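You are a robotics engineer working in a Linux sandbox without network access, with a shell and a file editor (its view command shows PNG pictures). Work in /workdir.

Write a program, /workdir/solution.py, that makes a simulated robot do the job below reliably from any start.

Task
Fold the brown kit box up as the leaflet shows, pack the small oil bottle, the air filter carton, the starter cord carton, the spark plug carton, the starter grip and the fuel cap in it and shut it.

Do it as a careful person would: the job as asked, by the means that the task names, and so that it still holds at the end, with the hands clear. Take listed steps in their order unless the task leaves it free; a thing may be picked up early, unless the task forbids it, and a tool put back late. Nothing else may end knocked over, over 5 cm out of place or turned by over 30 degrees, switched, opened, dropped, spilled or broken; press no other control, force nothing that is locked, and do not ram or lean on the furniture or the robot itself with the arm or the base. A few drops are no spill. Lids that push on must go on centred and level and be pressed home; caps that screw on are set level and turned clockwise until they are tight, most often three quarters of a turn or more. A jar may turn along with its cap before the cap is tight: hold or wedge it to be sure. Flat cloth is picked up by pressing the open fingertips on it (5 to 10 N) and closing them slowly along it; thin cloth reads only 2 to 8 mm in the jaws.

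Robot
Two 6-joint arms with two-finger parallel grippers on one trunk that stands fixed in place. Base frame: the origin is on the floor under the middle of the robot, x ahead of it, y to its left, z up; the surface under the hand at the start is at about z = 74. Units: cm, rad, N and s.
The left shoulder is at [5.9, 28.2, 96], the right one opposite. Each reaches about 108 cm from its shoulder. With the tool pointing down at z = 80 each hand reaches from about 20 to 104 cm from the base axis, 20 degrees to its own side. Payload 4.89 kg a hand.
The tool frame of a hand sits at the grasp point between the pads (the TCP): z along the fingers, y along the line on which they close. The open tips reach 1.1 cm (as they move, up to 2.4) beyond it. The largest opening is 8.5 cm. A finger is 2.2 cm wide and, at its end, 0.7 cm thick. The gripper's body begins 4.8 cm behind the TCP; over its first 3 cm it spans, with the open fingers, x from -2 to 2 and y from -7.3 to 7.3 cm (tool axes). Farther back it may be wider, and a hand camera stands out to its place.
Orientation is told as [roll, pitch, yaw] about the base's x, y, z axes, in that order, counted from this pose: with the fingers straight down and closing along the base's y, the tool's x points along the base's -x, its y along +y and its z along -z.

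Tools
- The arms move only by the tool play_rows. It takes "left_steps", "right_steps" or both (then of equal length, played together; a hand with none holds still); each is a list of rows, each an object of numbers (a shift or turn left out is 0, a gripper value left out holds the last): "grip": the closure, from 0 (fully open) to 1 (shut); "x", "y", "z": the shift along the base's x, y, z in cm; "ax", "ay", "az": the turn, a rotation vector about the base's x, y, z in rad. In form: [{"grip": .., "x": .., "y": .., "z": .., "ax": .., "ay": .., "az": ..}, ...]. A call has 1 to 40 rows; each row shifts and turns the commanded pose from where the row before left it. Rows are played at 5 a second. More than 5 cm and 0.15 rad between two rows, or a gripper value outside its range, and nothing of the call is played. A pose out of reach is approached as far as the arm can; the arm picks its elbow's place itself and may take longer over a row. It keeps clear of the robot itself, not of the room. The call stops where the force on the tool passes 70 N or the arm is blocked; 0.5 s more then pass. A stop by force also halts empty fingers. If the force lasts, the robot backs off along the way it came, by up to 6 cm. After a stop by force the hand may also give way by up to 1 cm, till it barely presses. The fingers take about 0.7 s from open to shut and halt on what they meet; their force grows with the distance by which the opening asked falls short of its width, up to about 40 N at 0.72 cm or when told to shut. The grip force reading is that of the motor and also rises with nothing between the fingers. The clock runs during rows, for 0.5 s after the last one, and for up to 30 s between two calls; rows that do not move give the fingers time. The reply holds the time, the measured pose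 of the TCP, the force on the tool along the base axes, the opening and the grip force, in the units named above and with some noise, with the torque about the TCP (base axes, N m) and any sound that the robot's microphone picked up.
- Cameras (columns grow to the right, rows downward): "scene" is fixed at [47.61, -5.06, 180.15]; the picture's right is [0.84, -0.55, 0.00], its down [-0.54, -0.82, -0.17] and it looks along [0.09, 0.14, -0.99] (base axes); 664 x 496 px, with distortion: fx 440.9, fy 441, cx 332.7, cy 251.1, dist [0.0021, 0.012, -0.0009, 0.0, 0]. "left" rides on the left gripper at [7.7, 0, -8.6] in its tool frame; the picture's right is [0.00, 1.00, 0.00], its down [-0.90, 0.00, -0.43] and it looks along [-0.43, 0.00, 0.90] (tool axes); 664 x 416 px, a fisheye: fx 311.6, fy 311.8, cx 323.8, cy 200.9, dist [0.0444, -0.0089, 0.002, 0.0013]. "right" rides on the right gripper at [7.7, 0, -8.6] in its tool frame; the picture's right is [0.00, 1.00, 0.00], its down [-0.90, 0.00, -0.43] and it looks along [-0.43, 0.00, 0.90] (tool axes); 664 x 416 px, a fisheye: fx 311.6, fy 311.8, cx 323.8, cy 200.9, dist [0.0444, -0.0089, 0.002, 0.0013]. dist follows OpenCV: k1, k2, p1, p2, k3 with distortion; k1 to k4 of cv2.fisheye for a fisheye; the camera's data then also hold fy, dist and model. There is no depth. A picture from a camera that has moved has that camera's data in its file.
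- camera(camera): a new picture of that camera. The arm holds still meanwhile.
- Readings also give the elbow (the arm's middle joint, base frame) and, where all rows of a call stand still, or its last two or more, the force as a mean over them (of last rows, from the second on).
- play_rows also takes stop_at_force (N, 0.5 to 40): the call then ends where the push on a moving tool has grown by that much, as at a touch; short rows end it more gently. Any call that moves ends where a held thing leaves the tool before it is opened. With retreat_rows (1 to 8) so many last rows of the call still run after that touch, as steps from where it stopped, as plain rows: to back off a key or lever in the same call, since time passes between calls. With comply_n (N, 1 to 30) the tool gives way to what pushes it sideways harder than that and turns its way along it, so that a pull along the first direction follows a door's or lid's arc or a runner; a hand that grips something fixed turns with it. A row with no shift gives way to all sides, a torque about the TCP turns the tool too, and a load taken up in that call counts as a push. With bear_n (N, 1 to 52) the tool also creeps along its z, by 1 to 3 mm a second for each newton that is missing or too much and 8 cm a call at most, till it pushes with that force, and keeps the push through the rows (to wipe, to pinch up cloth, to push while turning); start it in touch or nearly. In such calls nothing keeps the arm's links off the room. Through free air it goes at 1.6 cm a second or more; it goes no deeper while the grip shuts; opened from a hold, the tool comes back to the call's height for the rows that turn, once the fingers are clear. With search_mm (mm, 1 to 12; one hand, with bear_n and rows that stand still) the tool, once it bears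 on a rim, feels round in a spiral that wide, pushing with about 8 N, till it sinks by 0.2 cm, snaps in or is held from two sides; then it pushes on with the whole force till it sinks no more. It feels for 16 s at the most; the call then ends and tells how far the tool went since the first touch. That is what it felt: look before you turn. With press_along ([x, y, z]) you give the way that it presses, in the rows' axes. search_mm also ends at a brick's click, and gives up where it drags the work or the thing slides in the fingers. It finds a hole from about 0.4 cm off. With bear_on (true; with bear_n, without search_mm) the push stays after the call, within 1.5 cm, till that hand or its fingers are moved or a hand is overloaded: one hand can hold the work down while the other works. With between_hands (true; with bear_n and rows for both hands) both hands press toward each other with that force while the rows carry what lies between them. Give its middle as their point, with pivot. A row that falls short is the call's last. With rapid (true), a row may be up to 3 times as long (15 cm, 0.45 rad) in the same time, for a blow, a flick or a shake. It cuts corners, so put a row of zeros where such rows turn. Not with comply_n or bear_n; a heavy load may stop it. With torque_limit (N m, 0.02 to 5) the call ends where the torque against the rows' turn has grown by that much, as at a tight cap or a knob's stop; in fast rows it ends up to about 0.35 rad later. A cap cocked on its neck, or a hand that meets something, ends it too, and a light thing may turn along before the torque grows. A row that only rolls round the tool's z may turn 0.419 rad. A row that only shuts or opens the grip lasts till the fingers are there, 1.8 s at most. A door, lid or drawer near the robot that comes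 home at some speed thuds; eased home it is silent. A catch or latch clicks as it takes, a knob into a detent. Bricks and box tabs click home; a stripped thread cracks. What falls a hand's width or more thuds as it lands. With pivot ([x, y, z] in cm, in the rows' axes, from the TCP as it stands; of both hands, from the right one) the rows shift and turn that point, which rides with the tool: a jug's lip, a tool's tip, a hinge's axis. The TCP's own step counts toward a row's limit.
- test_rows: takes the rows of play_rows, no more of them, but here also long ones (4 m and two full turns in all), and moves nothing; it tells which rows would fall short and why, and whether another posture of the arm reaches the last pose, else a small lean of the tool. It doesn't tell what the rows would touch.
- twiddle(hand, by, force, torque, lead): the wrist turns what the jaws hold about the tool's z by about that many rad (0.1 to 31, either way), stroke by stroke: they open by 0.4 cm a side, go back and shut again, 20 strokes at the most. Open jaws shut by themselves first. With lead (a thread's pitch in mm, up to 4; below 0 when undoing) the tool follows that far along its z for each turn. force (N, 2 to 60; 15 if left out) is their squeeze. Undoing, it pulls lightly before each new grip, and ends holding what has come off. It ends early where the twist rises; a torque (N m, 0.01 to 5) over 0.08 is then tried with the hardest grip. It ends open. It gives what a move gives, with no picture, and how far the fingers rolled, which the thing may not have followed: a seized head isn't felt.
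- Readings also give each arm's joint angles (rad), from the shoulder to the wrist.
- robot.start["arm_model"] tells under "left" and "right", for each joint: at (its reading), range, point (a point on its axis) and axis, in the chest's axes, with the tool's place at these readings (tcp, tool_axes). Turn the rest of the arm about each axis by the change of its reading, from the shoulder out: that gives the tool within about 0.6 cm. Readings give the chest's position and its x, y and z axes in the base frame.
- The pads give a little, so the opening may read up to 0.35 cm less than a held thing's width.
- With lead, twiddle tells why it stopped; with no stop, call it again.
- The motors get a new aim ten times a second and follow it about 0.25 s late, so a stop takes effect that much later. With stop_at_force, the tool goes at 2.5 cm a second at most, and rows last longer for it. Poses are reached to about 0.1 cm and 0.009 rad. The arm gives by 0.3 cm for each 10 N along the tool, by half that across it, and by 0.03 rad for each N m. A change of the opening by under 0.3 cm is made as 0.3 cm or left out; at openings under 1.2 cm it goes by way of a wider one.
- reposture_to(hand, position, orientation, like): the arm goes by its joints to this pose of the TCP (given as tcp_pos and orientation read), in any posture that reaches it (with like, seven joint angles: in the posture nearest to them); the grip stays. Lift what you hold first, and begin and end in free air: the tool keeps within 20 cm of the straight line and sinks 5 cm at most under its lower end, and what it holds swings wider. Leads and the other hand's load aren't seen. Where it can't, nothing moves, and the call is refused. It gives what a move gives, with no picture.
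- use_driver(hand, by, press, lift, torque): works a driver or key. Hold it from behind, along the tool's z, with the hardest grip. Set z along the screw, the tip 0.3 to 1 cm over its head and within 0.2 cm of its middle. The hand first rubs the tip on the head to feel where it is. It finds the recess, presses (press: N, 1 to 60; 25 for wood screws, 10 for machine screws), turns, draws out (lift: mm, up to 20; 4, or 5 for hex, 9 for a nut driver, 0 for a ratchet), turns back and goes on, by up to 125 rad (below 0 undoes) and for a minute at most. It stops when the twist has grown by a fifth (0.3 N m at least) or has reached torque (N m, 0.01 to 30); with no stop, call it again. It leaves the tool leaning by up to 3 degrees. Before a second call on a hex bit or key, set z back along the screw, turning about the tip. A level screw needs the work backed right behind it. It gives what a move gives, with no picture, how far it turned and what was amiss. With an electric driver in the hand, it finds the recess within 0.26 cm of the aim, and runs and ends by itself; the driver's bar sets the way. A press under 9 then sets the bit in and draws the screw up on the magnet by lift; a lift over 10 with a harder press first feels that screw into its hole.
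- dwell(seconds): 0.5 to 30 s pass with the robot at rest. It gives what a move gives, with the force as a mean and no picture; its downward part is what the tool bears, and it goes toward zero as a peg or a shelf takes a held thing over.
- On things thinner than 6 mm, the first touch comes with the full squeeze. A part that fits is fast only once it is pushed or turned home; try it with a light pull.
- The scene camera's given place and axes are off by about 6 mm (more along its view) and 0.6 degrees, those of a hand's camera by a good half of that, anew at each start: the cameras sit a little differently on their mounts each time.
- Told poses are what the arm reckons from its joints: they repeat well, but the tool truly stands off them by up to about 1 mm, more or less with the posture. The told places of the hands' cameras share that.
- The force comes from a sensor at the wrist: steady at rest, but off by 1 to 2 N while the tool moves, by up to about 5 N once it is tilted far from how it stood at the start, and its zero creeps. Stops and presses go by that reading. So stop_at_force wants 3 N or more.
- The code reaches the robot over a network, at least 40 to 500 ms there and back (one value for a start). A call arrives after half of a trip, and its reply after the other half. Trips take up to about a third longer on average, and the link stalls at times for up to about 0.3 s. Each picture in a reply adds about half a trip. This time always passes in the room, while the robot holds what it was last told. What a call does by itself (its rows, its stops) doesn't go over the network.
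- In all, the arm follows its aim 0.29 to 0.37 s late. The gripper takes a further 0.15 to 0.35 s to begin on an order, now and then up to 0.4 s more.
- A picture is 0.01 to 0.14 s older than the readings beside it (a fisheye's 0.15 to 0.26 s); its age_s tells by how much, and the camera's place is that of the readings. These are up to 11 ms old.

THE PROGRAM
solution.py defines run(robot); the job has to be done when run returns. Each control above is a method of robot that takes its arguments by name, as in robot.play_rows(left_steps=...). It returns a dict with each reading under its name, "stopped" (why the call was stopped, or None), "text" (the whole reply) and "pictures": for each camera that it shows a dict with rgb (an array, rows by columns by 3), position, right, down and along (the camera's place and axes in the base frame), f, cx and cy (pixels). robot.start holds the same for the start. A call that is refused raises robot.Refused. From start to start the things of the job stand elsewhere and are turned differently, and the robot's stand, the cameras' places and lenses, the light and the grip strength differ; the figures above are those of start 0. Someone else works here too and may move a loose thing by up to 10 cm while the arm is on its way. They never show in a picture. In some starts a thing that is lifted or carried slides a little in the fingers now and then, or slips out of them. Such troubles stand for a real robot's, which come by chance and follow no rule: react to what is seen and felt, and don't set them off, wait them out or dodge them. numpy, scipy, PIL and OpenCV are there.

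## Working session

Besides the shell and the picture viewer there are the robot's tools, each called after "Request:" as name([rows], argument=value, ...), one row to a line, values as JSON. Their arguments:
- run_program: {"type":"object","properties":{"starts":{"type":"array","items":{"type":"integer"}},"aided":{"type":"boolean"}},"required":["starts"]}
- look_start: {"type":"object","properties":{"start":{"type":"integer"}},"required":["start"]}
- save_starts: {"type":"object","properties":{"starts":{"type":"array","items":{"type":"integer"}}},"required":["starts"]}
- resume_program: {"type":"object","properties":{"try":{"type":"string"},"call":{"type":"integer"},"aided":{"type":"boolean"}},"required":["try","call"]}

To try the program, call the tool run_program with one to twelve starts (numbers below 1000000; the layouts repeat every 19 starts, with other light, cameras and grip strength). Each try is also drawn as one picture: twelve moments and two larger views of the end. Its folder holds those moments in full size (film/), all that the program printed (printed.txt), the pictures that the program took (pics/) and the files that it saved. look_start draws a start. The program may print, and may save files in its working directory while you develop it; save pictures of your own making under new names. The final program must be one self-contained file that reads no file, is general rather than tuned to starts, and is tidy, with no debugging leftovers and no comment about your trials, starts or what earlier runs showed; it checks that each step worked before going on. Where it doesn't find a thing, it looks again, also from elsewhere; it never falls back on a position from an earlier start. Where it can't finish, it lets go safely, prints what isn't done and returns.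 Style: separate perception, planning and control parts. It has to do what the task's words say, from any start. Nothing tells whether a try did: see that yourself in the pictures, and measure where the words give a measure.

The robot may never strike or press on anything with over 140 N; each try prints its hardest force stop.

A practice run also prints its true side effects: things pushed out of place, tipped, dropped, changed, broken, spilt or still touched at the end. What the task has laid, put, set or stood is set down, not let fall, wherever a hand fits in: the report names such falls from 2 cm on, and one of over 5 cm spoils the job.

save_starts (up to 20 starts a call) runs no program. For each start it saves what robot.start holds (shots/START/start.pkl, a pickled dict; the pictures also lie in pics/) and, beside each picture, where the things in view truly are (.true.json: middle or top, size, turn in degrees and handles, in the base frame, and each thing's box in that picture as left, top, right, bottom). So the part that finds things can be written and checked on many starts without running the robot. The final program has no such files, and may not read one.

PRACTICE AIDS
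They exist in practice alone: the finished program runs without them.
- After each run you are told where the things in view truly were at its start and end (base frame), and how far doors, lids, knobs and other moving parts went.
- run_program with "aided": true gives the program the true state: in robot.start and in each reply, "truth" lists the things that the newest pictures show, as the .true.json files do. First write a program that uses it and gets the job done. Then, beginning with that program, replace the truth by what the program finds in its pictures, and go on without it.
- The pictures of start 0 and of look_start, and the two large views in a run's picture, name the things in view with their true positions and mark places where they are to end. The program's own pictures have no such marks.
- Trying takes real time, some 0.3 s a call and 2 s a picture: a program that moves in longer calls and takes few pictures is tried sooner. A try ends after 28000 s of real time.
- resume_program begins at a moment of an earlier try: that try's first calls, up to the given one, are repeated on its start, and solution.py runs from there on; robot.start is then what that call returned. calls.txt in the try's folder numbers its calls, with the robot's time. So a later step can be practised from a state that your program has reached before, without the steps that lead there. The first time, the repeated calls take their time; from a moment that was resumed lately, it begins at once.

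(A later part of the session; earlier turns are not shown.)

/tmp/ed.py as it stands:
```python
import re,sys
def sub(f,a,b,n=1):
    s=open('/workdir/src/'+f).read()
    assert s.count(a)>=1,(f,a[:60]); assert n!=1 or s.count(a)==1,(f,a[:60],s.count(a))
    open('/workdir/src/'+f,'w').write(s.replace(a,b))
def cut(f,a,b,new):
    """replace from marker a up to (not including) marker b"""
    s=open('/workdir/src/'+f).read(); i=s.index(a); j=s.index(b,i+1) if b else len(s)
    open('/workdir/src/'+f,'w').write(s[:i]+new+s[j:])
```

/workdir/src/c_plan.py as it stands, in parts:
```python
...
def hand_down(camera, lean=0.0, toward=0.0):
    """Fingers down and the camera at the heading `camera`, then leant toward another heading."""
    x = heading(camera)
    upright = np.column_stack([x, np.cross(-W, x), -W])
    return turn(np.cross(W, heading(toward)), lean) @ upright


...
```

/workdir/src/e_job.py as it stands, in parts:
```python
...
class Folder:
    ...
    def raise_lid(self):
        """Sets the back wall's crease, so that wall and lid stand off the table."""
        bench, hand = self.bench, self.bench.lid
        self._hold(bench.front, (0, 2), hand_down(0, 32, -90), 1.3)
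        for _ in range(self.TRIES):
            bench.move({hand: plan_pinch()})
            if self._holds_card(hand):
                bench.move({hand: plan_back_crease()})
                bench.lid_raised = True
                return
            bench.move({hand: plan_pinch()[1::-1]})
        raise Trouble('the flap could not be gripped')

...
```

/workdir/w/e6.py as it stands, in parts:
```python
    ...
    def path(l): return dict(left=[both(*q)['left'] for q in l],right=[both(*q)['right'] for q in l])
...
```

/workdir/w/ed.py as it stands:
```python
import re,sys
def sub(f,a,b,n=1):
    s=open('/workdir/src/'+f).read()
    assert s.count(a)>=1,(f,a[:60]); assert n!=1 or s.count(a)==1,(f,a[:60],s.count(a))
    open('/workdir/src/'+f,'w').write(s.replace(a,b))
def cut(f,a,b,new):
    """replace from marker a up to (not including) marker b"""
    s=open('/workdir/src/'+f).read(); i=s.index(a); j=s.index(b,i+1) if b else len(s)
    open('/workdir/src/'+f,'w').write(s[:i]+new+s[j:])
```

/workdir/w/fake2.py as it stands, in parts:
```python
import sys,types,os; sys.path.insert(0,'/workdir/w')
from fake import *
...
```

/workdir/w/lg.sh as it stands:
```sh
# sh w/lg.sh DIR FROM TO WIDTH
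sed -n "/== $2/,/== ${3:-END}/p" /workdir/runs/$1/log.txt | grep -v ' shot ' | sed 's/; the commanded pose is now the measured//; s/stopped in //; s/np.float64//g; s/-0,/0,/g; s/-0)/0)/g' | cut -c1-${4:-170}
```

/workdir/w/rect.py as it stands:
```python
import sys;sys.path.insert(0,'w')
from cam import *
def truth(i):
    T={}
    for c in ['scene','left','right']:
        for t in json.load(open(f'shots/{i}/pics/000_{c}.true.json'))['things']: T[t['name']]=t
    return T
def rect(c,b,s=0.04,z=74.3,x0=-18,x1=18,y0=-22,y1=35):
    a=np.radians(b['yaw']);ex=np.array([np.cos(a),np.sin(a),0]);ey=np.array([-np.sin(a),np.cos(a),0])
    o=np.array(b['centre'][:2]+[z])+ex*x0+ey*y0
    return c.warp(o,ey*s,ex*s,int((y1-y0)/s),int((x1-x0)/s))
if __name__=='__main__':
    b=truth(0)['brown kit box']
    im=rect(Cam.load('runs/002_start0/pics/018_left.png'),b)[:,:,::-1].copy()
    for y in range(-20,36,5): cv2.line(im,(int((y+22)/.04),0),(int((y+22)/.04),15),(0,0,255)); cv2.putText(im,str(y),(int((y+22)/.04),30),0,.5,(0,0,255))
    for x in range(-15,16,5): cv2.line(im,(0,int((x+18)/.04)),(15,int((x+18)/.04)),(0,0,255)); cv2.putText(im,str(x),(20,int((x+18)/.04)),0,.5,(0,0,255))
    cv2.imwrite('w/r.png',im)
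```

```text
truly, parts that move: brown kit box inner wall turns from 90 (shut) to 0 (open) degrees: -0 at the start, -0 to 109.5 on the way, 87.4 at the end; brown kit box wall top turns from 90 (shut) to 0 (open) degrees: -0 at the start, -0.2 to 97.1 on the way, 91.8 at the end; brown kit box front wall turns from 90 (shut) to 0 (open) degrees: -0 at the start, -0 to 90.5 on the way, 89.4 at the end; brown kit box left front ear turns from 90 (shut) to 0 (open) degrees: -0 at the start, -50.3 to 158.7 on the way, 89.6 at the end; brown kit box right front ear turns from 90 (shut) to 0 (open) degrees: -0 at the start, -43.8 to 160.7 on the way, 89.6 at the end; brown kit box right back ear turns from 90 (shut) to 0 (open) degrees: 0 at the start, -43.7 to 158.9 on the way, 89.4 at the end; brown kit box right lid wing turns from 90 (shut) to 0 (open) degrees: 0 at the start, 0 to 170.3 on the way, 98.2 at the end; brown kit box right side turns from 90 (shut) to 0 (open) degrees: 0 at the start, 0 to 150.8 on the way, 89.4 at the end
The box is folded, packed and shut.

start 20: the program ran to its end; ended at 683 s after 246 calls; force stops 0; side effects: none; picture: runs/051_start20/film.png
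truly, at the start (base frame, cm): brown kit box middle [68.8, 8.1, 74.1], turned -176.0 degrees; small oil bottle middle [52.2, -22.7, 75.0], turned 149.0 degrees; brown kit box inside top [68.8, 8.0, 74.3], turned -176.0 degrees; air filter carton middle [66.3, 44.5, 75.0], turned 85.0 degrees; starter cord carton middle [68.0, 34.6, 75.0], turned 164.0 degrees; spark plug carton middle [53.7, 37.6, 75.1], turned 40.0 degrees; starter grip middle [59.1, -34.7, 74.9], turned 82.0 degrees; fuel cap middle [86.4, -24.9, 75.0], turned 152.0 degrees; brown kit box right lid wing middle [58.1, -13.9, 74.1], turned to 0.0 degrees (shut 90.0, open 0.0); brown kit box lid flap middle [70.9, -22.5, 74.1], turned to 0.0 degrees (shut 90.0, open 0.0); brown kit box inner wall middle [67.7, 24.6, 74.1], turned to -0.0 degrees (shut 90.0, open 0.0); brown kit box lid middle [70.2, -12.7, 74.1], turned to 0.0 degrees (shut 90.0, open 0.0); brown kit box wall top middle [67.9, 21.7, 74.1], turned to -0.0 degrees (shut 90.0, open 0.0); brown kit box front wall middle [68.1, 18.8, 74.1], turned to -0.0 degrees (shut 90.0, open 0.0); brown kit box right back ear middle [56.3, -3.4, 74.1], turned to 0.0 degrees (shut 90.0, open 0.0); brown kit box left front ear middle [81.2, 19.8, 74.1], turned to -0.0 degrees (shut 90.0, open 0.0)
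truly, at the end (base frame, cm): brown kit box middle [58.2, 8.3, 74.1], turned -178.0 degrees; brown kit box wall top middle [57.9, 16.1, 79.2], turned to 94.8 degrees (shut 90.0, open 0.0); brown kit box lid middle [58.2, 7.6, 79.2], turned to 92.6 degrees (shut 90.0, open 0.0); brown kit box lid flap middle [57.9, 15.3, 77.1], turned to 87.0 degrees (shut 90.0, open 0.0); brown kit box front wall middle [57.9, 16.5, 76.7], turned to 89.5 degrees (shut 90.0, open 0.0); brown kit box inner wall middle [57.9, 15.8, 76.7], turned to 84.4 degrees (shut 90.0, open 0.0); brown kit box back wall middle [58.4, 0.0, 76.7], turned to 87.6 degrees (shut 90.0, open 0.0); brown kit box right lid wing middle [48.3, 7.6, 77.3], turned to 98.8 degrees (shut 90.0, open 0.0); brown kit box left side middle [68.8, 8.6, 76.7], turned to 89.8 degrees (shut 90.0, open 0.0); brown kit box right side middle [47.5, 7.9, 76.7], turned to 89.8 degrees (shut 90.0, open 0.0)
truly, parts that move: brown kit box right lid wing turns from 90 (shut) to 0 (open) degrees: 0 at the start, 0 to 170.3 on the way, 98.8 at the end; brown kit box lid flap turns from 90 (shut) to 0 (open) degrees: 0 at the start, 0 to 124.6 on the way, 87 at the end; brown kit box inner wall turns from 90 (shut) to 0 (open) degrees: -0 at the start, -0 to 109.6 on the way, 84.4 at the end; brown kit box lid turns from 90 (shut) to 0 (open) degrees: 0 at the start, -0.3 to 92.6 on the way, 92.6 at the end; brown kit box wall top turns from 90 (shut) to 0 (open) degrees: -0 at the start, -0 to 97.5 on the way, 94.8 at the end; brown kit box front wall turns from 90 (shut) to 0 (open) degrees: -0 at the start, -0.1 to 90.5 on the way, 89.5 at the end; brown kit box right back ear turns from 90 (shut) to 0 (open) degrees: 0 at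 the start, -55.6 to 157.3 on the way, 89.5 at the end; brown kit box left front ear turns from 90 (shut) to 0 (open) degrees: -0 at the start, -38.7 to 157 on the way, 89.6 at the end
The box is folded, packed and shut.

start 39: the program ran to its end; ended at 592 s after 244 calls; force stops 0; side effects: none; picture: runs/051_start39/film.png
truly, at the start (base frame, cm): brown kit box middle [68.8, 8.1, 74.1], turned -176.0 degrees; small oil bottle middle [52.2, -22.7, 75.0], turned 149.0 degrees; brown kit box inside top [68.8, 8.0, 74.3], turned -176.0 degrees; air filter carton middle [66.3, 44.5, 75.0], turned 85.0 degrees; starter cord carton middle [68.0, 34.6, 75.0], turned 164.0 degrees; spark plug carton middle [53.7, 37.6, 75.1], turned 40.0 degrees; starter grip middle [59.1, -34.7, 74.9], turned 82.0 degrees; fuel cap middle [86.4, -24.9, 75.0], turned 152.0 degrees; brown kit box inner wall middle [67.7, 24.6, 74.1], turned to -0.0 degrees (shut 90.0, open 0.0); brown kit box wall top middle [67.9, 21.7, 74.1], turned to -0.0 degrees (shut 90.0, open 0.0); brown kit box front wall middle [68.1, 18.8, 74.1], turned to -0.0 degrees (shut 90.0, open 0.0); brown kit box right front ear middle [54.9, 18.0, 74.1], turned to -0.0 degrees (shut 90.0, open 0.0); brown kit box right lid wing middle [58.1, -13.9, 74.1], turned to 0.0 degrees (shut 90.0, open 0.0); brown kit box left front ear middle [81.2, 19.8, 74.1], turned to -0.0 degrees (shut 90.0, open 0.0); brown kit box right back ear middle [56.3, -3.4, 74.1], turned to 0.0 degrees (shut 90.0, open 0.0); brown kit box right side middle [55.6, 7.2, 74.1], turned to 0.0 degrees (shut 90.0, open 0.0)
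truly, at the end (base frame, cm): brown kit box middle [58.3, 8.4, 74.1], turned -178.0 degrees; brown kit box wall top middle [58.1, 16.2, 79.3], turned to 90.3 degrees (shut 90.0, open 0.0); brown kit box lid middle [58.3, 7.9, 79.2], turned to 90.5 degrees (shut 90.0, open 0.0); brown kit box lid flap middle [58.1, 15.5, 77.0], turned to 89.2 degrees (shut 90.0, open 0.0); brown kit box front wall middle [58.1, 16.5, 76.7], turned to 89.5 degrees (shut 90.0, open 0.0); brown kit box inner wall middle [58.1, 15.8, 76.7], turned to 89.4 degrees (shut 90.0, open 0.0); brown kit box back wall middle [58.5, 0.2, 76.7], turned to 90.0 degrees (shut 90.0, open 0.0); brown kit box right lid wing middle [48.3, 7.9, 77.2], turned to 97.4 degrees (shut 90.0, open 0.0); brown kit box left side middle [69.0, 8.7, 76.7], turned to 89.2 degrees (shut 90.0, open 0.0); brown kit box right side middle [47.6, 8.1, 76.7], turned to 89.2 degrees (shut 90.0, open 0.0)
truly, parts that move: brown kit box inner wall turns from 90 (shut) to 0 (open) degrees: -0 at the start, -0 to 110.8 on the way, 89.4 at the end; brown kit box wall top turns from 90 (shut) to 0 (open) degrees: -0 at the start, -0 to 97.6 on the way, 90.3 at the end; brown kit box front wall turns from 90 (shut) to 0 (open) degrees: -0 at the start, -0 to 90.5 on the way, 89.5 at the end; brown kit box right front ear turns from 90 (shut) to 0 (open) degrees: -0 at the start, -48.1 to 158.4 on the way, 89.6 at the end; brown kit box right lid wing turns from 90 (shut) to 0 (open) degrees: 0 at the start, 0 to 169 on the way, 97.4 at the end; brown kit box left front ear turns from 90 (shut) to 0 (open) degrees: -0 at the start, -44.5 to 157.9 on the way, 89.6 at the end; brown kit box right back ear turns from 90 (shut)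 to 0 (open) degrees: 0 at the start, -48 to 159.2 on the way, 89.6 at the end; brown kit box right side turns from 90 (shut) to 0 (open) degrees: 0 at the start, 0 to 151.9 on the way, 89.2 at the end
The box is folded, packed and shut.
```

```bash
cd /workdir && sh w/lg.sh 051_start24 crease_lid END 190 | tail -24; for d in runs/051_*; do echo -n "$d: "; awk '/== fold_front/{f=1} /== crease_lid/{f=0} f' $d/log.txt | sed -n '4,7p' | grep -o 'iw=[-0-9]*\|wt=[-0-9]*\|fw=[-0-9]*' | tr '\n' ' '; echo -n ' | '; grep '>> hold' $d/log.txt | awk '{print $NF}' | tr '\n' ' '; grep -c '>> slide' $d/log.txt; done
```

```text
#97  261s R(-11.9,23.5,3.9) F(0,0,0) g7.0/0 llw=24
#98  270s R(-7.8,24.8,3.6) F(1,1,5) g0.0/29 llw=164
#99  273s R(-11.8,24.9,11.0) F(0,0,0) g0.0/29 llw=95
#100  275s R(-0.1,29.3,11.6) F(0,0,0) g0.0/29 
#101  277s R(-0.0,24.5,28.0) F(0,0,0) g8.5/0 
>> open a wing []
#103  279s L(0.1,15.4,3.3) F(2,0,1) g0.0/26 box=(47.9, 2.5, 74.2, 180.0, 0)
#104  280s L(0.1,15.4,2.3) F(8,-3,31) g0.0/26 box=(48.0, 2.5, 74.1, 180.0, 0)
>> hold 1.7 [-5.2  3.  29.5]
#105  283s R(0.0,33.1,12.4) F(0,1,0) g7.0/0 
#106  286s R(-0.0,29.4,1.8) F(0,5,2) g7.1/2 box=(48.0, 2.5, 74.2, 180.0, 0)
#107  288s R(-0.1,29.2,1.8) F(0,17,0) g7.3/9 lf=1
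#108  291s R(-0.1,27.5,5.1) F(1,13,8) g7.3/9 lf=52
#109  292s R(-0.0,30.2,3.8) F(0,0,0) g7.0/0 lf=23
#110  298s R(0.1,32.4,11.0) F(0,0,0) g0.0/29 lf=55 rs=89
#111  302s R(0.1,24.5,28.2) F(0,0,0) g8.5/0 
>> open the flap []
== raise_lid call 112 t 302 err(0.1,0.1,-0.3) iw=88 wt=91 fw=89 llw=95 rfe=90 lfe=90 lf=55 lbe=88 rlw=99 ls=89 rs=89 rbe=87
#113  305s L(0.1,0.7,3.4) F(3,1,4) g0.0/26 
#114  306s L(-0.0,0.5,2.7) F(2,-1,6) g1.0/0 !! row 2 (left hand): the force on the tool passed its limit at 70 N (the readings are from  iw=84 fw=90 wt=95 lbe=87 rs=90 ls=90 box=(48.0, 3.0, 
== FAIL raise_lid Trouble('row 2 (left hand): the force on the tool passed its limit at 70 N (the readings are from after the stop) one') iw=84 wt=95 fw=90 llw=95 rfe=90 lfe=90 lf=55 lbe=87 
#115  311s L(0.0,0.6,23.8) F(1,0,0) g2.0/0 box=(48.0, 3.2, 74.1, 180.0, 0)
#116  312s R(0.0,24.5,28.1) F(0,0,0) g8.5/0 
== END t 312 iw=84 wt=95 fw=90 llw=95 rfe=90 lfe=90 lf=55 lbe=87 box=(48.0, 3.2, 74.1, 180.0, 0) rlw=99 ls=90 rs=90 rbe=87
runs/051_start19: iw=15 wt=76 iw=4 wt=36 iw=6 wt=41 fw=1 iw=1 wt=29 fw=44  | ] 30.3] 26.8] 29.3] ] ] 2
runs/051_start20: iw=15 wt=76 iw=4 wt=37 fw=1 iw=6 wt=40 fw=2 iw=1 wt=29 fw=44  | 37.7] 34.3] 30.3] 33.9] 27.2] ] 0
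runs/051_start23: iw=15 wt=76 iw=3 wt=36 fw=1 iw=5 wt=42 iw=1 wt=29 fw=45  | 37.4] 33.6] 29.4] 32.2] 23.7] 10.6] 0
runs/051_start24: iw=13 fw=3 wt=75 iw=4 wt=36 fw=1 iw=6 wt=40 iw=1 wt=28 fw=44  | 36.6] 38.2] 26.2] 29.5] 1
runs/051_start25: iw=15 wt=75 iw=4 wt=36 iw=6 wt=42 iw=1 wt=30 fw=44  | 36.6] 35.7] 30.6] ] 21.9] 10.1] 0
runs/051_start30: iw=15 wt=76 iw=3 wt=37 iw=5 wt=41 fw=2 iw=0 wt=29 fw=45  | 38.9] 37.3] 27.4] 29.6] 21.3] 10.6] 1
runs/051_start31: iw=11 fw=3 wt=78 iw=1 wt=38 fw=1 iw=5 wt=42 iw=-1 wt=31 fw=44  | 34.7] 35.6] 27.9] 31.1] 21.5] ] 0
runs/051_start32: iw=12 fw=3 wt=76 iw=3 wt=37 fw=1 iw=6 wt=41 iw=0 wt=29 fw=45  | 40.4] ] 29.5] 35.4] 30.5] 10.3] 0
runs/051_start33: iw=13 wt=78 iw=1 wt=37 fw=1 iw=5 wt=42 iw=-1 wt=31 fw=44  | 30.2] 32.4] 23.1] 25.4] 28.6] 7.6] 0
runs/051_start34: iw=15 wt=76 iw=4 wt=36 fw=1 iw=7 wt=40 fw=2 iw=1 wt=28 fw=45  | 34.3] ] 27.2] 31.2] 21.1] 8.6] 1
runs/051_start36: iw=12 fw=4 wt=76 iw=3 wt=36 fw=1 iw=6 wt=41 iw=1 wt=29 fw=45  | 32.9] 36.1] 27.6] 30.5] 21.2] 10.1] 1
runs/051_start39: iw=11 fw=9 wt=70 iw=3 wt=33 fw=1 iw=7 wt=39 fw=2 iw=1 wt=27 fw=44  | 34.9] 34.1] 26.6] 28.7] 22.3] 8.8] 0
```

View /workdir/runs/051_start24/film.png

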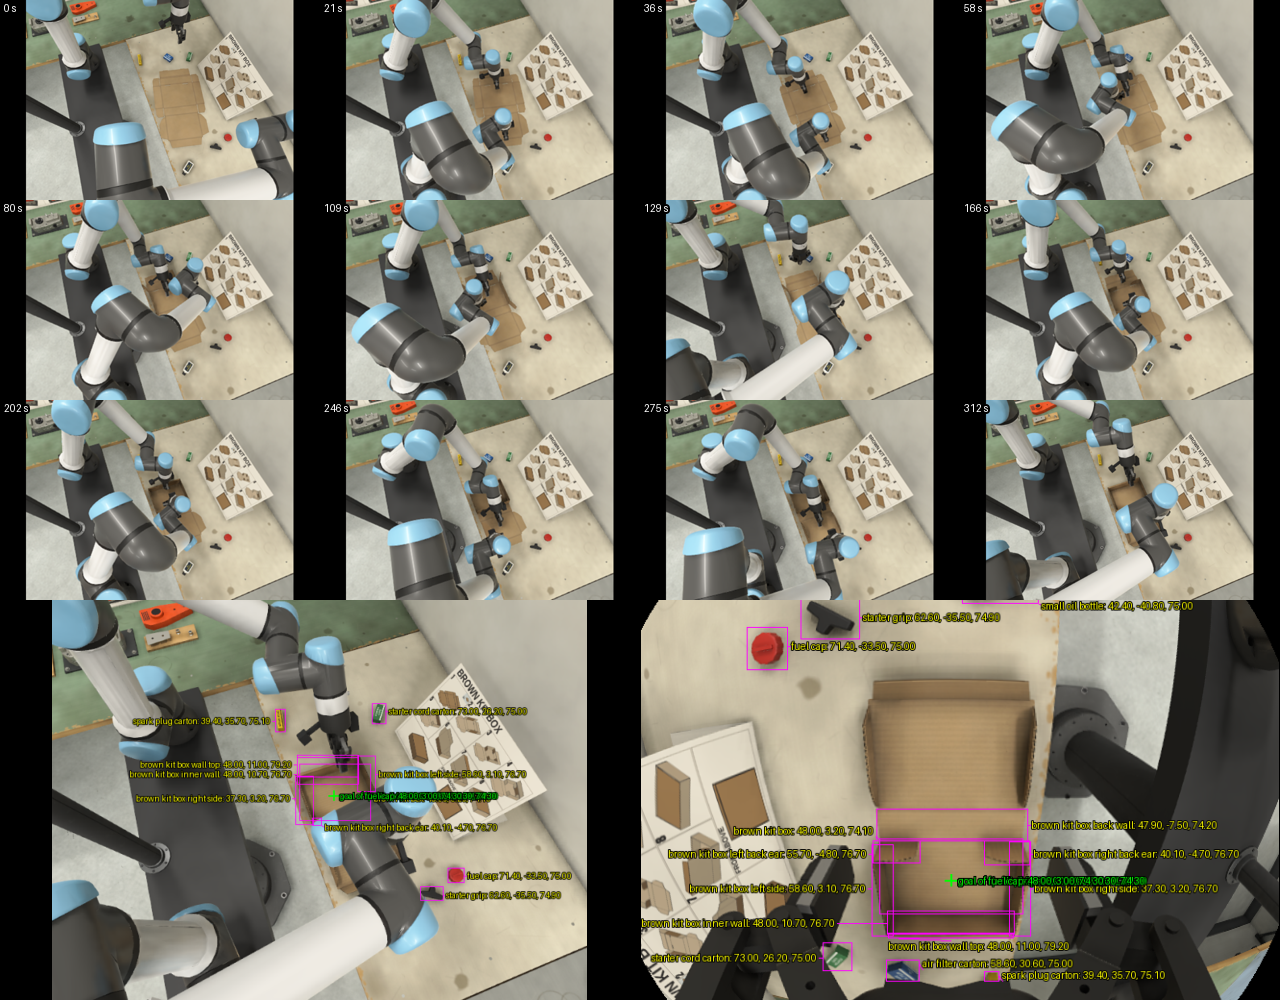

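```bash
cd /workdir && for d in runs/051_*; do echo "$d: "; awk '/== raise_lid/{f=1} /== pack/{f=0} f' $d/log.txt | sed -n '2,3p;5,7p' | cut -c1-150; done; grep -n "7\.3\|body\|BODY" w/fake.py | head -20
```

```text
runs/051_start19: 
#143  384s L(0.0,0.7,3.3) F(-1,2,3) g0.0/28 iw=87 ls=89 box=(63.2, 7.0, 74.2, 179.0, 0)
#144  385s L(0.1,0.7,2.4) F(5,1,24) g0.0/28 fw=90 box=(63.3, 7.3, 74.1, 179.0, 0)
#145  392s R(-0.1,30.7,4.0) F(0,-6,4) g0.3/30 
#146  401s R(-0.2,5.7,24.8) F(-4,1,3) g0.3/30 lf=20 bw=84 fw=89 rbe=89 lbe=89
#147  404s R(-0.2,17.0,26.0) F(0,-0,-2) g4.0/0 bw=33 fw=90 rbe=88 lbe=88
runs/051_start20: 
#120  369s L(0.0,0.7,3.4) F(-0,-1,2) g0.0/27 iw=85 wt=94 fw=90 ls=90
#121  371s L(-0.0,0.8,2.6) F(4,5,29) g0.0/27 iw=84 wt=95 box=(58.2, 8.0, 74.1, -178.0, 0)
#122  378s R(0.0,30.8,3.9) F(-0,-3,2) g0.3/29 lf=56 fw=89
#123  387s R(-0.0,5.8,24.7) F(0,1,-2) g0.3/29 lf=18 bw=86 fw=90 rbe=89 box=(58.2, 8.1, 74.1, -178.0, 0)
#124  391s R(-0.0,16.9,26.0) F(0,-0,-1) g4.0/0 bw=35 rbe=88
runs/051_start23: 
#132  355s L(0.1,0.7,3.4) F(1,0,3) g0.0/23 iw=86 wt=93 fw=89
#133  356s L(0.0,0.8,2.5) F(1,4,26) g0.0/23 iw=84 fw=90 wt=95 box=(53.6, 8.2, 74.1, -179.0, 0)
#134  363s R(0.1,30.8,3.9) F(-0,-5,4) g0.3/24 box=(53.6, 8.3, 74.1, -179.0, 0)
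#135  372s R(0.1,5.7,24.8) F(2,2,3) g0.3/24 lf=18 bw=84 rbe=89 lbe=89
#136  376s R(-0.0,17.0,26.0) F(0,0,0) g4.0/0 bw=34 rbe=88 lbe=88 box=(53.7, 8.3, 74.1, -179.0, 0)
runs/051_start24: 
#113  305s L(0.1,0.7,3.4) F(3,1,4) g0.0/26 
#114  306s L(-0.0,0.5,2.7) F(2,-1,6) g1.0/0 !! stopped in row 2 (left hand): the force on the tool passed its limit at 70 N (the readings are from  iw
#115  311s L(0.0,0.6,23.8) F(1,-0,0) g2.0/0 box=(48.0, 3.2, 74.1, 180.0, 0)
#116  312s R(0.0,24.5,28.1) F(0,0,-0) g8.5/0 
== END t 312 iw=84 wt=95 fw=90 llw=95 rfe=90 lfe=90 lf=55 lbe=87 box=(48.0, 3.2, 74.1, 180.0, 0) rlw=99 ls=90 rs=90 rbe=87
runs/051_start25: 
#120  360s R(-0.0,0.8,3.4) F(-1,-1,5) g0.0/35 iw=87 wt=92 fw=90 box=(53.0, -7.9, 74.2, -2.0, 0)
#121  362s R(-0.1,0.9,2.4) F(2,3,27) g0.0/35 iw=84 wt=95 box=(53.0, -8.1, 74.1, -2.0, 0)
#122  369s L(0.1,30.8,4.0) F(2,-6,2) g0.3/39 box=(53.1, -8.1, 74.1, -2.0, 0)
#123  378s L(0.1,5.8,24.8) F(0,1,6) g0.3/38 lf=19 bw=84 lbe=89
#124  382s L(0.1,17.0,25.8) F(-1,0,0) g4.0/0 bw=34
runs/051_start30: 
#159  443s L(0.0,0.7,3.5) F(0,1,3) g0.0/15 wt=91 box=(52.7, 0.0, 74.2, -180.0, 0)
#160  444s L(0.0,0.7,2.5) F(5,1,24) g0.0/14 iw=88 box=(52.7, 0.3, 74.1, -180.0, 0)
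#161  451s R(-0.1,30.8,4.0) F(-3,-5,4) g0.3/16 lf=54
#162  460s R(-0.1,5.7,24.9) F(-1,1,2) g0.3/16 lf=19 bw=83 rbe=89 lbe=89 box=(52.7, 0.2, 74.1, -180.0, 0)
#163  464s R(-0.1,17.0,26.0) F(0,-0,-1) g4.0/0 bw=33 rbe=87 lbe=88
runs/051_start31: 
#131  389s L(0.1,0.7,3.5) F(1,-0,6) g0.0/22 iw=89 box=(53.0, 6.4, 74.2, -180.0, 0)
#132  391s L(-0.0,0.8,2.5) F(3,3,27) g0.0/22 iw=87 wt=92 box=(53.1, 6.7, 74.1, -180.0, 0)
#133  398s R(-0.0,30.8,4.0) F(2,-7,5) g0.3/24 
#134  407s R(0.0,5.7,24.8) F(1,2,4) g0.3/23 lf=19 bw=84 rbe=89 box=(53.1, 6.7, 74.1, -179.0, 0)
#135  411s R(-0.0,17.0,25.8) F(-0,2,0) g4.0/0 bw=34 rbe=88 rs=90
runs/051_start32: 
#119  340s L(0.0,0.6,3.4) F(2,1,3) g0.0/16 iw=85 wt=94 fw=90 box=(53.2, 7.9, 74.2, -180.0, 0)
#120  341s L(-0.1,0.5,2.8) F(2,1,34) g0.0/15 iw=84 wt=95
#121  348s R(0.1,30.9,3.9) F(-2,-2,0) g0.3/16 box=(53.2, 7.9, 74.1, -180.0, 0)
#122  357s R(0.1,5.7,24.6) F(-1,0,-1) g0.3/15 lf=18 bw=85 rbe=89 lbe=89 box=(53.2, 7.9, 74.2, -180.0, 0)
#123  361s R(0.1,16.9,25.9) F(2,-1,0) g4.0/0 bw=34 rbe=88 lbe=88 box=(53.2, 8.0, 74.1, -180.0, 0)
runs/051_start33: 
#119  319s L(-0.1,0.7,3.4) F(1,0,1) g0.0/29 
#120  320s L(-0.2,0.6,2.8) F(3,0,30) g0.0/29 iw=84 wt=95 fw=90 ls=90 rs=90
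#121  327s R(0.0,30.8,3.9) F(-1,-6,1) g0.3/31 lf=56 box=(63.0, 8.3, 74.1, -180.0, 0)
#122  336s R(-0.0,5.7,24.8) F(-6,1,1) g0.3/32 lf=20 bw=85 rbe=89 lbe=89
#123  339s R(0.0,16.9,25.9) F(0,0,-0) g4.0/0 bw=34 rbe=88 lbe=88 box=(63.0, 8.4, 74.1, -180.0, 0)
runs/051_start34: 
#125  343s L(-0.1,0.7,3.5) F(-1,-1,4) g0.0/33 box=(48.0, -0.2, 74.2, -180.0, 0)
#126  344s L(-0.1,0.8,2.4) F(4,1,25) g0.0/32 iw=88 wt=91 box=(48.0, 0.1, 74.1, -180.0, 0)
#127  351s R(-0.0,30.7,4.0) F(-2,-6,6) g0.3/37 
#128  360s R(-0.1,5.7,24.8) F(-3,1,4) g0.3/37 lf=19 bw=84 rbe=89 lbe=89 box=(48.1, 0.1, 74.1, -180.0, 0)
#129  364s R(-0.1,17.0,25.9) F(-0,-1,-0) g4.0/0 bw=33 lbe=88 rbe=88
runs/051_start36: 
#135  350s L(-0.0,0.7,3.3) F(4,0,2) g0.0/19 box=(62.7, -0.3, 74.2, -180.0, 0)
#136  351s L(-0.0,0.8,2.4) F(8,-1,24) g0.0/18 box=(62.8, 0.0, 74.1, -180.0, 0)
#137  358s R(0.0,30.8,4.0) F(-1,-6,1) g0.3/19 
#138  366s R(-0.1,5.7,24.9) F(-0,2,5) g0.3/19 lf=19 bw=83 lbe=89 rbe=89 box=(62.8, -0.1, 74.1, -180.0, 0)
#139  370s R(0.0,17.0,26.0) F(1,1,-0) g4.0/0 bw=33 lbe=87 rbe=87
runs/051_start39: 
#120  326s L(0.2,0.8,3.4) F(-0,0,3) g0.0/33 wt=90 box=(58.2, 7.8, 74.2, -178.0, 0)
#121  328s L(0.1,0.7,2.4) F(5,-0,25) g0.0/33 box=(58.2, 8.2, 74.1, -178.0, 0)
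#122  334s R(-0.1,30.7,4.0) F(0,-8,3) g0.3/36 
#123  343s R(-0.1,5.7,24.8) F(-5,-0,3) g0.3/36 lf=19 bw=85 rbe=89 lbe=89 box=(58.3, 8.2, 74.1, -179.0, 0)
#124  347s R(-0.1,17.0,25.9) F(-0,-1,-0) g4.0/0 bw=34 rbe=88 lbe=88 box=(58.3, 8.2, 74.1, -178.0, 0)
```

```bash
cd /workdir && python - <<'E'
import sys
sys.path.insert(0,'/workdir/w')
from ed import *
sub('e_job.py','''(0, 2), hand_down(0, 32, -90), 1.3)''','''(0, 4.3), hand_down(0, 30, -90), 1.3)''')
E
C=6 python w/fake2.py 0 9 5 15 6 12 2>&1 | grep -o "^[0-9]* calls\|'[a-z_]*aise_lid[^']*'" | tr '\n' ' '; cat src/b_see.py
```

```text
0 calls 'raise_lid1607/_play1108:c5.2' 9 calls 'raise_lid1607/_play1108:c5.2' 5 calls 'raise_lid1607/_play1108:c5.2' 15 calls 'raise_lid1607/_play1108:c5.2' 6 calls 'raise_lid1607/_play1108:c5.2' 12 calls 'raise_lid1607/_play1108:c5.2' 
# ----------------------------------------------------------------------------
# Perception: views, the table and the box
# ----------------------------------------------------------------------------

class Camera:
    """What has been learnt about a hand's camera."""

    def __init__(self):
        self.mount = np.zeros(6)    # shift (cm) and turn (rad) from its told place, in its own axes
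        self.tint = np.zeros(3)     # the bare table's log colour in its pictures, with a mean of zero
        self.card_warmth = 0.0      # the warmth from which on a pixel shows card and not table


class View:
    """A picture from a hand's camera, taken with open jaws."""
    CLEAR_OF_JAWS = np.array([[1.2, -0.8], [1.2, 0.31], [0.59, 0.29], [0.43, 0.09], [0.30, 0.09], [0.26, 0.29], [0.33, 0.50]])

    def __init__(self, picture, camera):
        self.camera = camera
        self.told_place = np.array(picture['position'], float)
        self.told_axes = np.array([picture['right'], picture['down'], picture['along']], float).T
        self.focal, self.centre = np.array([picture['f'], picture['fy']]), np.array([picture['cx'], picture['cy']])
        self.distortion = np.array(picture['dist'][:4], float)
        self.rgb = np.asarray(picture['rgb'], np.float32)
        soft = cv2.GaussianBlur(self.rgb, (0, 0), 0.8) + 8
        self.warmth = np.log(soft[..., 0] / soft[..., 2])
        self.usable = self._usable()

    def _usable(self):
        outline = np.vstack([self.CLEAR_OF_JAWS, self.CLEAR_OF_JAWS[::-1] * [-1, 1]]) * self.focal + self.centre
        mask = cv2.fillPoly(np.zeros(self.warmth.shape, np.float32), [outline.astype(np.int32)], 1.0)
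        rows, columns = np.indices(mask.shape)
        mask[np.hypot(columns - self.centre[0], rows - self.centre[1]) > 1.05 * self.focal[0]] = 0
        return mask

    @property
    def place(self):
        return self.told_place + self.told_axes @ self.camera.mount[:3]

    def pixels(self, points, mount=None):
        mount = self.camera.mount if mount is None else mount
        seen = ((points - self.told_place) @ self.told_axes - mount[:3]) @ Rotation.from_rotvec(mount[3:]).as_matrix()
        off_axis = np.hypot(seen[..., 0], seen[..., 1]) + 1e-9
        angle = np.minimum(np.arctan2(off_axis, seen[..., 2]), 1.5)
        radius = angle * np.polyval(np.r_[self.distortion[::-1], 1.0], angle ** 2)
        return seen[..., :2] * (radius / off_axis)[..., None] * self.focal + self.centre

    def sample(self, image, points):
        """The image's values at a 2-D array of points, and which of them are in sight."""
        where = self.pixels(points).astype(np.float32)
        values = cv2.remap(image, where, None, cv2.INTER_LINEAR, borderMode=cv2.BORDER_REPLICATE)
        return values, cv2.remap(self.usable, where, None, cv2.INTER_LINEAR) > 0.99


def level_grid(low, high, step, height):
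    """Points on a level plane; x grows along the columns and y along the rows."""
    x, y = np.meshgrid(np.arange(low[0], high[0], step), np.arange(low[1], high[1], step))
    return np.dstack([x, y, np.full(x.shape, TABLE_Z + height)])


def find_table_edge(views):
    """The x at which the table begins: there the grey floor gives way to its warmer top."""
    grid = level_grid((20, -50), (75, 50), 0.25, 0.0)
    rises = []
    for view in views:
        warmth, seen = view.sample(view.warmth, grid)
        warmth = cv2.blur(warmth, (5, 9))
        rise = np.roll(warmth, -6, 1) - np.roll(warmth, 6, 1)
        rises.append(np.where(ndimage.minimum_filter(seen, 17, mode='constant'), rise, np.nan)[::8])
    rises = np.vstack(rises)
    known = np.isfinite(rises).sum(0) >= 20
    profile = np.nanpercentile(rises[:, known], 40, axis=0)
    if profile.max() < 0.04:
        return None
    columns = grid[0, known, 0]
    near = (abs(columns - columns[profile.argmax()]) < 2.5) & (profile > profile.max() / 2)
    return float(np.average(columns[near], weights=profile[near]))


def learn_colours(camera, views, table_edge, frame):
    """Takes the card's colour from the flat blank, and the table's from the strips before and behind it."""
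    grid = level_grid((table_edge + 3, -50), (table_edge + 35, 50), 1.0, 0.0)
    across, along, _ = np.moveaxis(frame.local(grid), -1, 0)
    samples = [view.sample(view.rgb, grid) for view in views if view.camera is camera]
    table, card = (np.log(np.vstack([rgb[seen & region] for rgb, seen in samples]) + 6)
                   for region in (abs(along - 7) > 28, (abs(across) < 9) & (abs(along - 7) < 22)))
    camera.tint = np.median(table - table.mean(1, keepdims=True), axis=0)
    camera.card_warmth = 0.45 * (camera.tint[0] - camera.tint[2]) + 0.55 * np.median(card[:, 0] - card[:, 2])


class Outline:
    """Outer edges of the box, given for u > 0 from the front to the lid, with the card on their inner side."""

    def __init__(self, edges, height, sides=(1, -1), spacing=0.8):
        points, normals = [], []
        for start, end in np.array(edges, float):
            length = np.linalg.norm(end - start)
            count = max(1, int(length / spacing))
            points += [start + (end - start) * (k + 0.5) / count for k in range(count)]
            normals += [np.array([end[1] - start[1], start[0] - end[0]]) / length] * count
        self.height = height
        self.points, self.normals = (np.vstack([np.c_[np.array(half) * [side, 1], np.zeros(len(half))] for side in sides])
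                                     for half in (points, normals))

    def seen_from(self, view, frame):
        """Points of the silhouette in the box frame: the foot of a face that looks at the camera, else its top."""
        facing = np.sum((frame.local(view.place) - self.points) * self.normals, axis=1) > 0
        return self.points + np.outer(np.where(facing, 0.0, self.height), W)


FRONT_EDGES = [((0, -18.8), (3.7, -18.8)), ((7.9, -18.8), (9.6, -18.8)), ((10.08, -18.3), (10.3, -14.8))]
SIDE_EDGES = [((11.6, -13.7), (14.1, -13.7)), ((15.55, -11.2), (15.55, -8.4)), ((15.75, -7.4), (15.75, 7.4)),
              ((15.55, 8.4), (15.55, 11.2)), ((14.1, 13.7), (12.3, 13.7))]
WING_EDGES = [((14.45, 19.1), (14.45, 25.8)), ((14.0, 26.4), (10.9, 27.6))]
FLAP_EDGES = [((9.5, 29.35), (8.65, 32.3)), ((8.1, 32.8), (0, 32.8))]
FRONT_WALL_EDGES = [((0, -8.3), (9.8, -8.3))]
SIDE_WALL_EDGES = [((10.8, -7.2), (10.8, 7.2))]
RIM = WALL + CARD / 2

BLANK = Outline(FRONT_EDGES + SIDE_EDGES + WING_EDGES + FLAP_EDGES, CARD)
FLAT_FRONT = Outline(FRONT_EDGES, CARD)
FLAT_LID = Outline(WING_EDGES + FLAP_EDGES, CARD)
FRONT_WALL = Outline(FRONT_WALL_EDGES, RIM)
BACK_WALL = Outline([((9.8, 8.4), (0, 8.4))], RIM)
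TRAY = Outline(FRONT_WALL_EDGES + SIDE_WALL_EDGES, RIM)


def warmth_contrast(views, grid):
    """How much warmer than its surroundings each point of a grid looks, over all views."""
    total, weight = np.zeros(grid.shape[:2], np.float32), np.full(grid.shape[:2], 0.5, np.float32)
    for view in views:
        warmth, seen = view.sample(view.warmth, grid)
        seen = seen.astype(np.float32)
        around = cv2.GaussianBlur(warmth * seen, (0, 0), 5) / (cv2.GaussianBlur(seen, (0, 0), 5) + 1e-6)
        total += np.clip(warmth - around, -0.08, 0.08) * seen
        weight += seen
    return total / weight


def search_box(views, outlines, low, high, headings):
    """The rough place between two corners at which the outlines best part card from table."""
    step, reach = 0.5, 36.0
    contrasts = [warmth_contrast(views, level_grid(np.subtract(low, reach), np.add(high, reach), step, outline.height)) for outline in outlines]
    best = (-np.inf, None)
    for angle in headings:
        scores = 0.0
        for outline, contrast in zip(outlines, contrasts):
            kernel = np.zeros((int(2 * reach / step) + 1,) * 2, np.float32)
            for offset in (-1.2, -0.6, 0.6, 1.2):
                cells = BoxFrame(reach, reach, angle).points(outline.points + offset * outline.normals) / step
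                np.add.at(kernel, tuple(np.round(cells[:, 1::-1]).astype(int).T), -np.sign(offset))
            scores = scores + cv2.matchTemplate(contrast, kernel, cv2.TM_CCORR)
        _, score, _, (column, row) = cv2.minMaxLoc(scores)
        if score > best[0]:
            best = (score, BoxFrame(low[0] + column * step, low[1] + row * step, angle))
    return best[1]


def edge_offsets(view, frame, outline, span):
    """How far outside each outline point the card ends (nan where it doesn't within `span`), and which are in sight."""
    points, step = outline.seen_from(view, frame), 0.04
    across = np.arange(-span - 0.6, span + 0.601, step)
    along = np.cross(W, outline.normals)
    profile, in_sight = 0.0, True
    for shift in (-0.3, -0.1, 0.1, 0.3):
        line = (points + shift * along)[:, None] + across[:, None] * outline.normals[:, None]
        warmth, seen = view.sample(view.warmth, frame.points(line))
        profile, in_sight = profile + warmth / 4, in_sight & seen.all(1)
    margin, rows = int(0.6 / step), np.arange(len(points))
    fall = -ndimage.gaussian_filter1d(profile, 0.15 / step, axis=1, order=1)
    peak = fall[:, margin:-margin].argmax(1) + margin
    level = ndimage.uniform_filter1d(profile, 7, axis=1)
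    drop = level[rows, peak - 11] - level[rows, peak + 11]
    found = in_sight & (drop > 0.09) & (peak > margin) & (peak < len(across) - margin - 1)
    return np.where(found, across[peak], np.nan), in_sight


@dataclass
class Sighting:
    """Views in which the box lay at one place."""
    views: list
    outlines: tuple
    frame: BoxFrame


def fit_box(sightings, calibrate=False):
    """Sharpens the sightings' frames on the card's edges; `calibrate` also corrects the cameras' mounts."""
    cameras = list(dict.fromkeys(view.camera for sighting in sightings for view in sighting.views)) if calibrate else []
    spread = np.tile([0.35, 0.35, 0.35, 0.007, 0.007, 0.007], len(cameras))
    for span in (1.6, 0.8, 0.45, 0.35):
        edges = [(index, view, _edge_lines(view, sighting.frame, outline, span))
                 for index, sighting in enumerate(sightings) for view in sighting.views for outline in sighting.outlines]
        start = np.array([(sighting.frame.x, sighting.frame.y, sighting.frame.heading) for sighting in sightings]).ravel()

        def misfit(values):
            frames = [BoxFrame(*row) for row in values[:start.size].reshape(-1, 3)]
            trial = dict(zip(cameras, values[start.size:].reshape(-1, 6)))
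            errors = [np.sum((view.pixels(frames[index].points(points), trial.get(view.camera)) - found) * normals, axis=1)
                      for index, view, (points, found, normals) in edges]
            return np.concatenate(errors + [0.05 * (values[:start.size] - start), values[start.size:] / spread])

        values = least_squares(misfit, np.concatenate([start] + [camera.mount for camera in cameras]), x_scale=np.r_[np.ones(start.size), spread],
                               loss='soft_l1' if span > 1 else 'cauchy', f_scale=max(1.0, 2 * span), max_nfev=25).x
        for sighting, row in zip(sightings, values[:start.size].reshape(-1, 3)):
            sighting.frame = BoxFrame(*row)
        for camera, row in zip(cameras, values[start.size:].reshape(-1, 6)):
            camera.mount = row


def _edge_lines(view, frame, outline, span):
    """Outline points whose edge was found, with the edge's place and normal in the picture."""
    offsets = edge_offsets(view, frame, outline, span)[0]
    found = np.isfinite(offsets)
    points, normals = outline.seen_from(view, frame)[found], outline.normals[found]
    edge = points + offsets[found, None] * normals
    where = view.pixels(frame.points(edge))
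    along = view.pixels(frame.points(edge + 0.1 * np.cross(W, normals))) - where
    return points, where, along[:, ::-1] * [1, -1] / np.linalg.norm(along, axis=1, keepdims=True)


def support(views, frame, outline, tolerance=0.3):
    """The share of the outline's points in sight at which the card does end."""
    results = [edge_offsets(view, frame, outline, tolerance + 0.1) for view in views]
    found = sum(np.isfinite(offsets).sum() for offsets, _ in results)
    return found / max(sum(in_sight.sum() for _, in_sight in results), 0.4 * len(outline.points))


def card_share(view, frame, points):
    """The share of a 2-D array of points in the box frame, as far as they are in sight, at which the view shows card."""
    warmth, seen = view.sample(view.warmth, frame.points(points))
    return np.sum(seen & (warmth > view.camera.card_warmth)) / max(seen.sum(), 0.2 * seen.size)


def lies_open(view, frame, low, high, su=1):
    """Whether a panel still covers the patch of table between two corners that it covers when it is flat."""
    return card_share(view, frame, level_grid(low, high, 0.2, CARD - TABLE_Z) * [su, 1, 1]) > 0.7


def side_is_open(view, frame, su):
    return lies_open(view, frame, (13.5, 0.0), (15.3, 7.0), su)


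def wing_is_open(view, frame, su):
    return lies_open(view, frame, (12.3, 20.0), (14.1, 25.5), su)


def flap_is_open(view, frame):
    return lies_open(view, frame, (-7.0, 31.7), (7.0, 32.5))


def lid_is_shut(front_view, lid_view, frame):
    """Whether, seen from either end, the box ends at the far wall's rim, with no lid standing over it."""
    return min(support([front_view], frame, BACK_WALL, 0.6), support([lid_view], frame, FRONT_WALL, 0.6)) > 0.45


def ear_is_open(view, frame, su, sv):
    """Whether card shows where an ear stands that is in line with its side wall or bent outward."""
    length, height = np.meshgrid(np.arange(1.0, 4.6, 0.25), np.arange(1.0, 4.3, 0.4))
    faces = [np.dstack([su * (HALF_WIDTH + 0.1 + length * sind(angle)), sv * (EAR_V + length * cosd(angle)), height]) for angle in range(-10, 60, 5)]
    return max(card_share(view, frame, face) for face in faces) > 0.85
```

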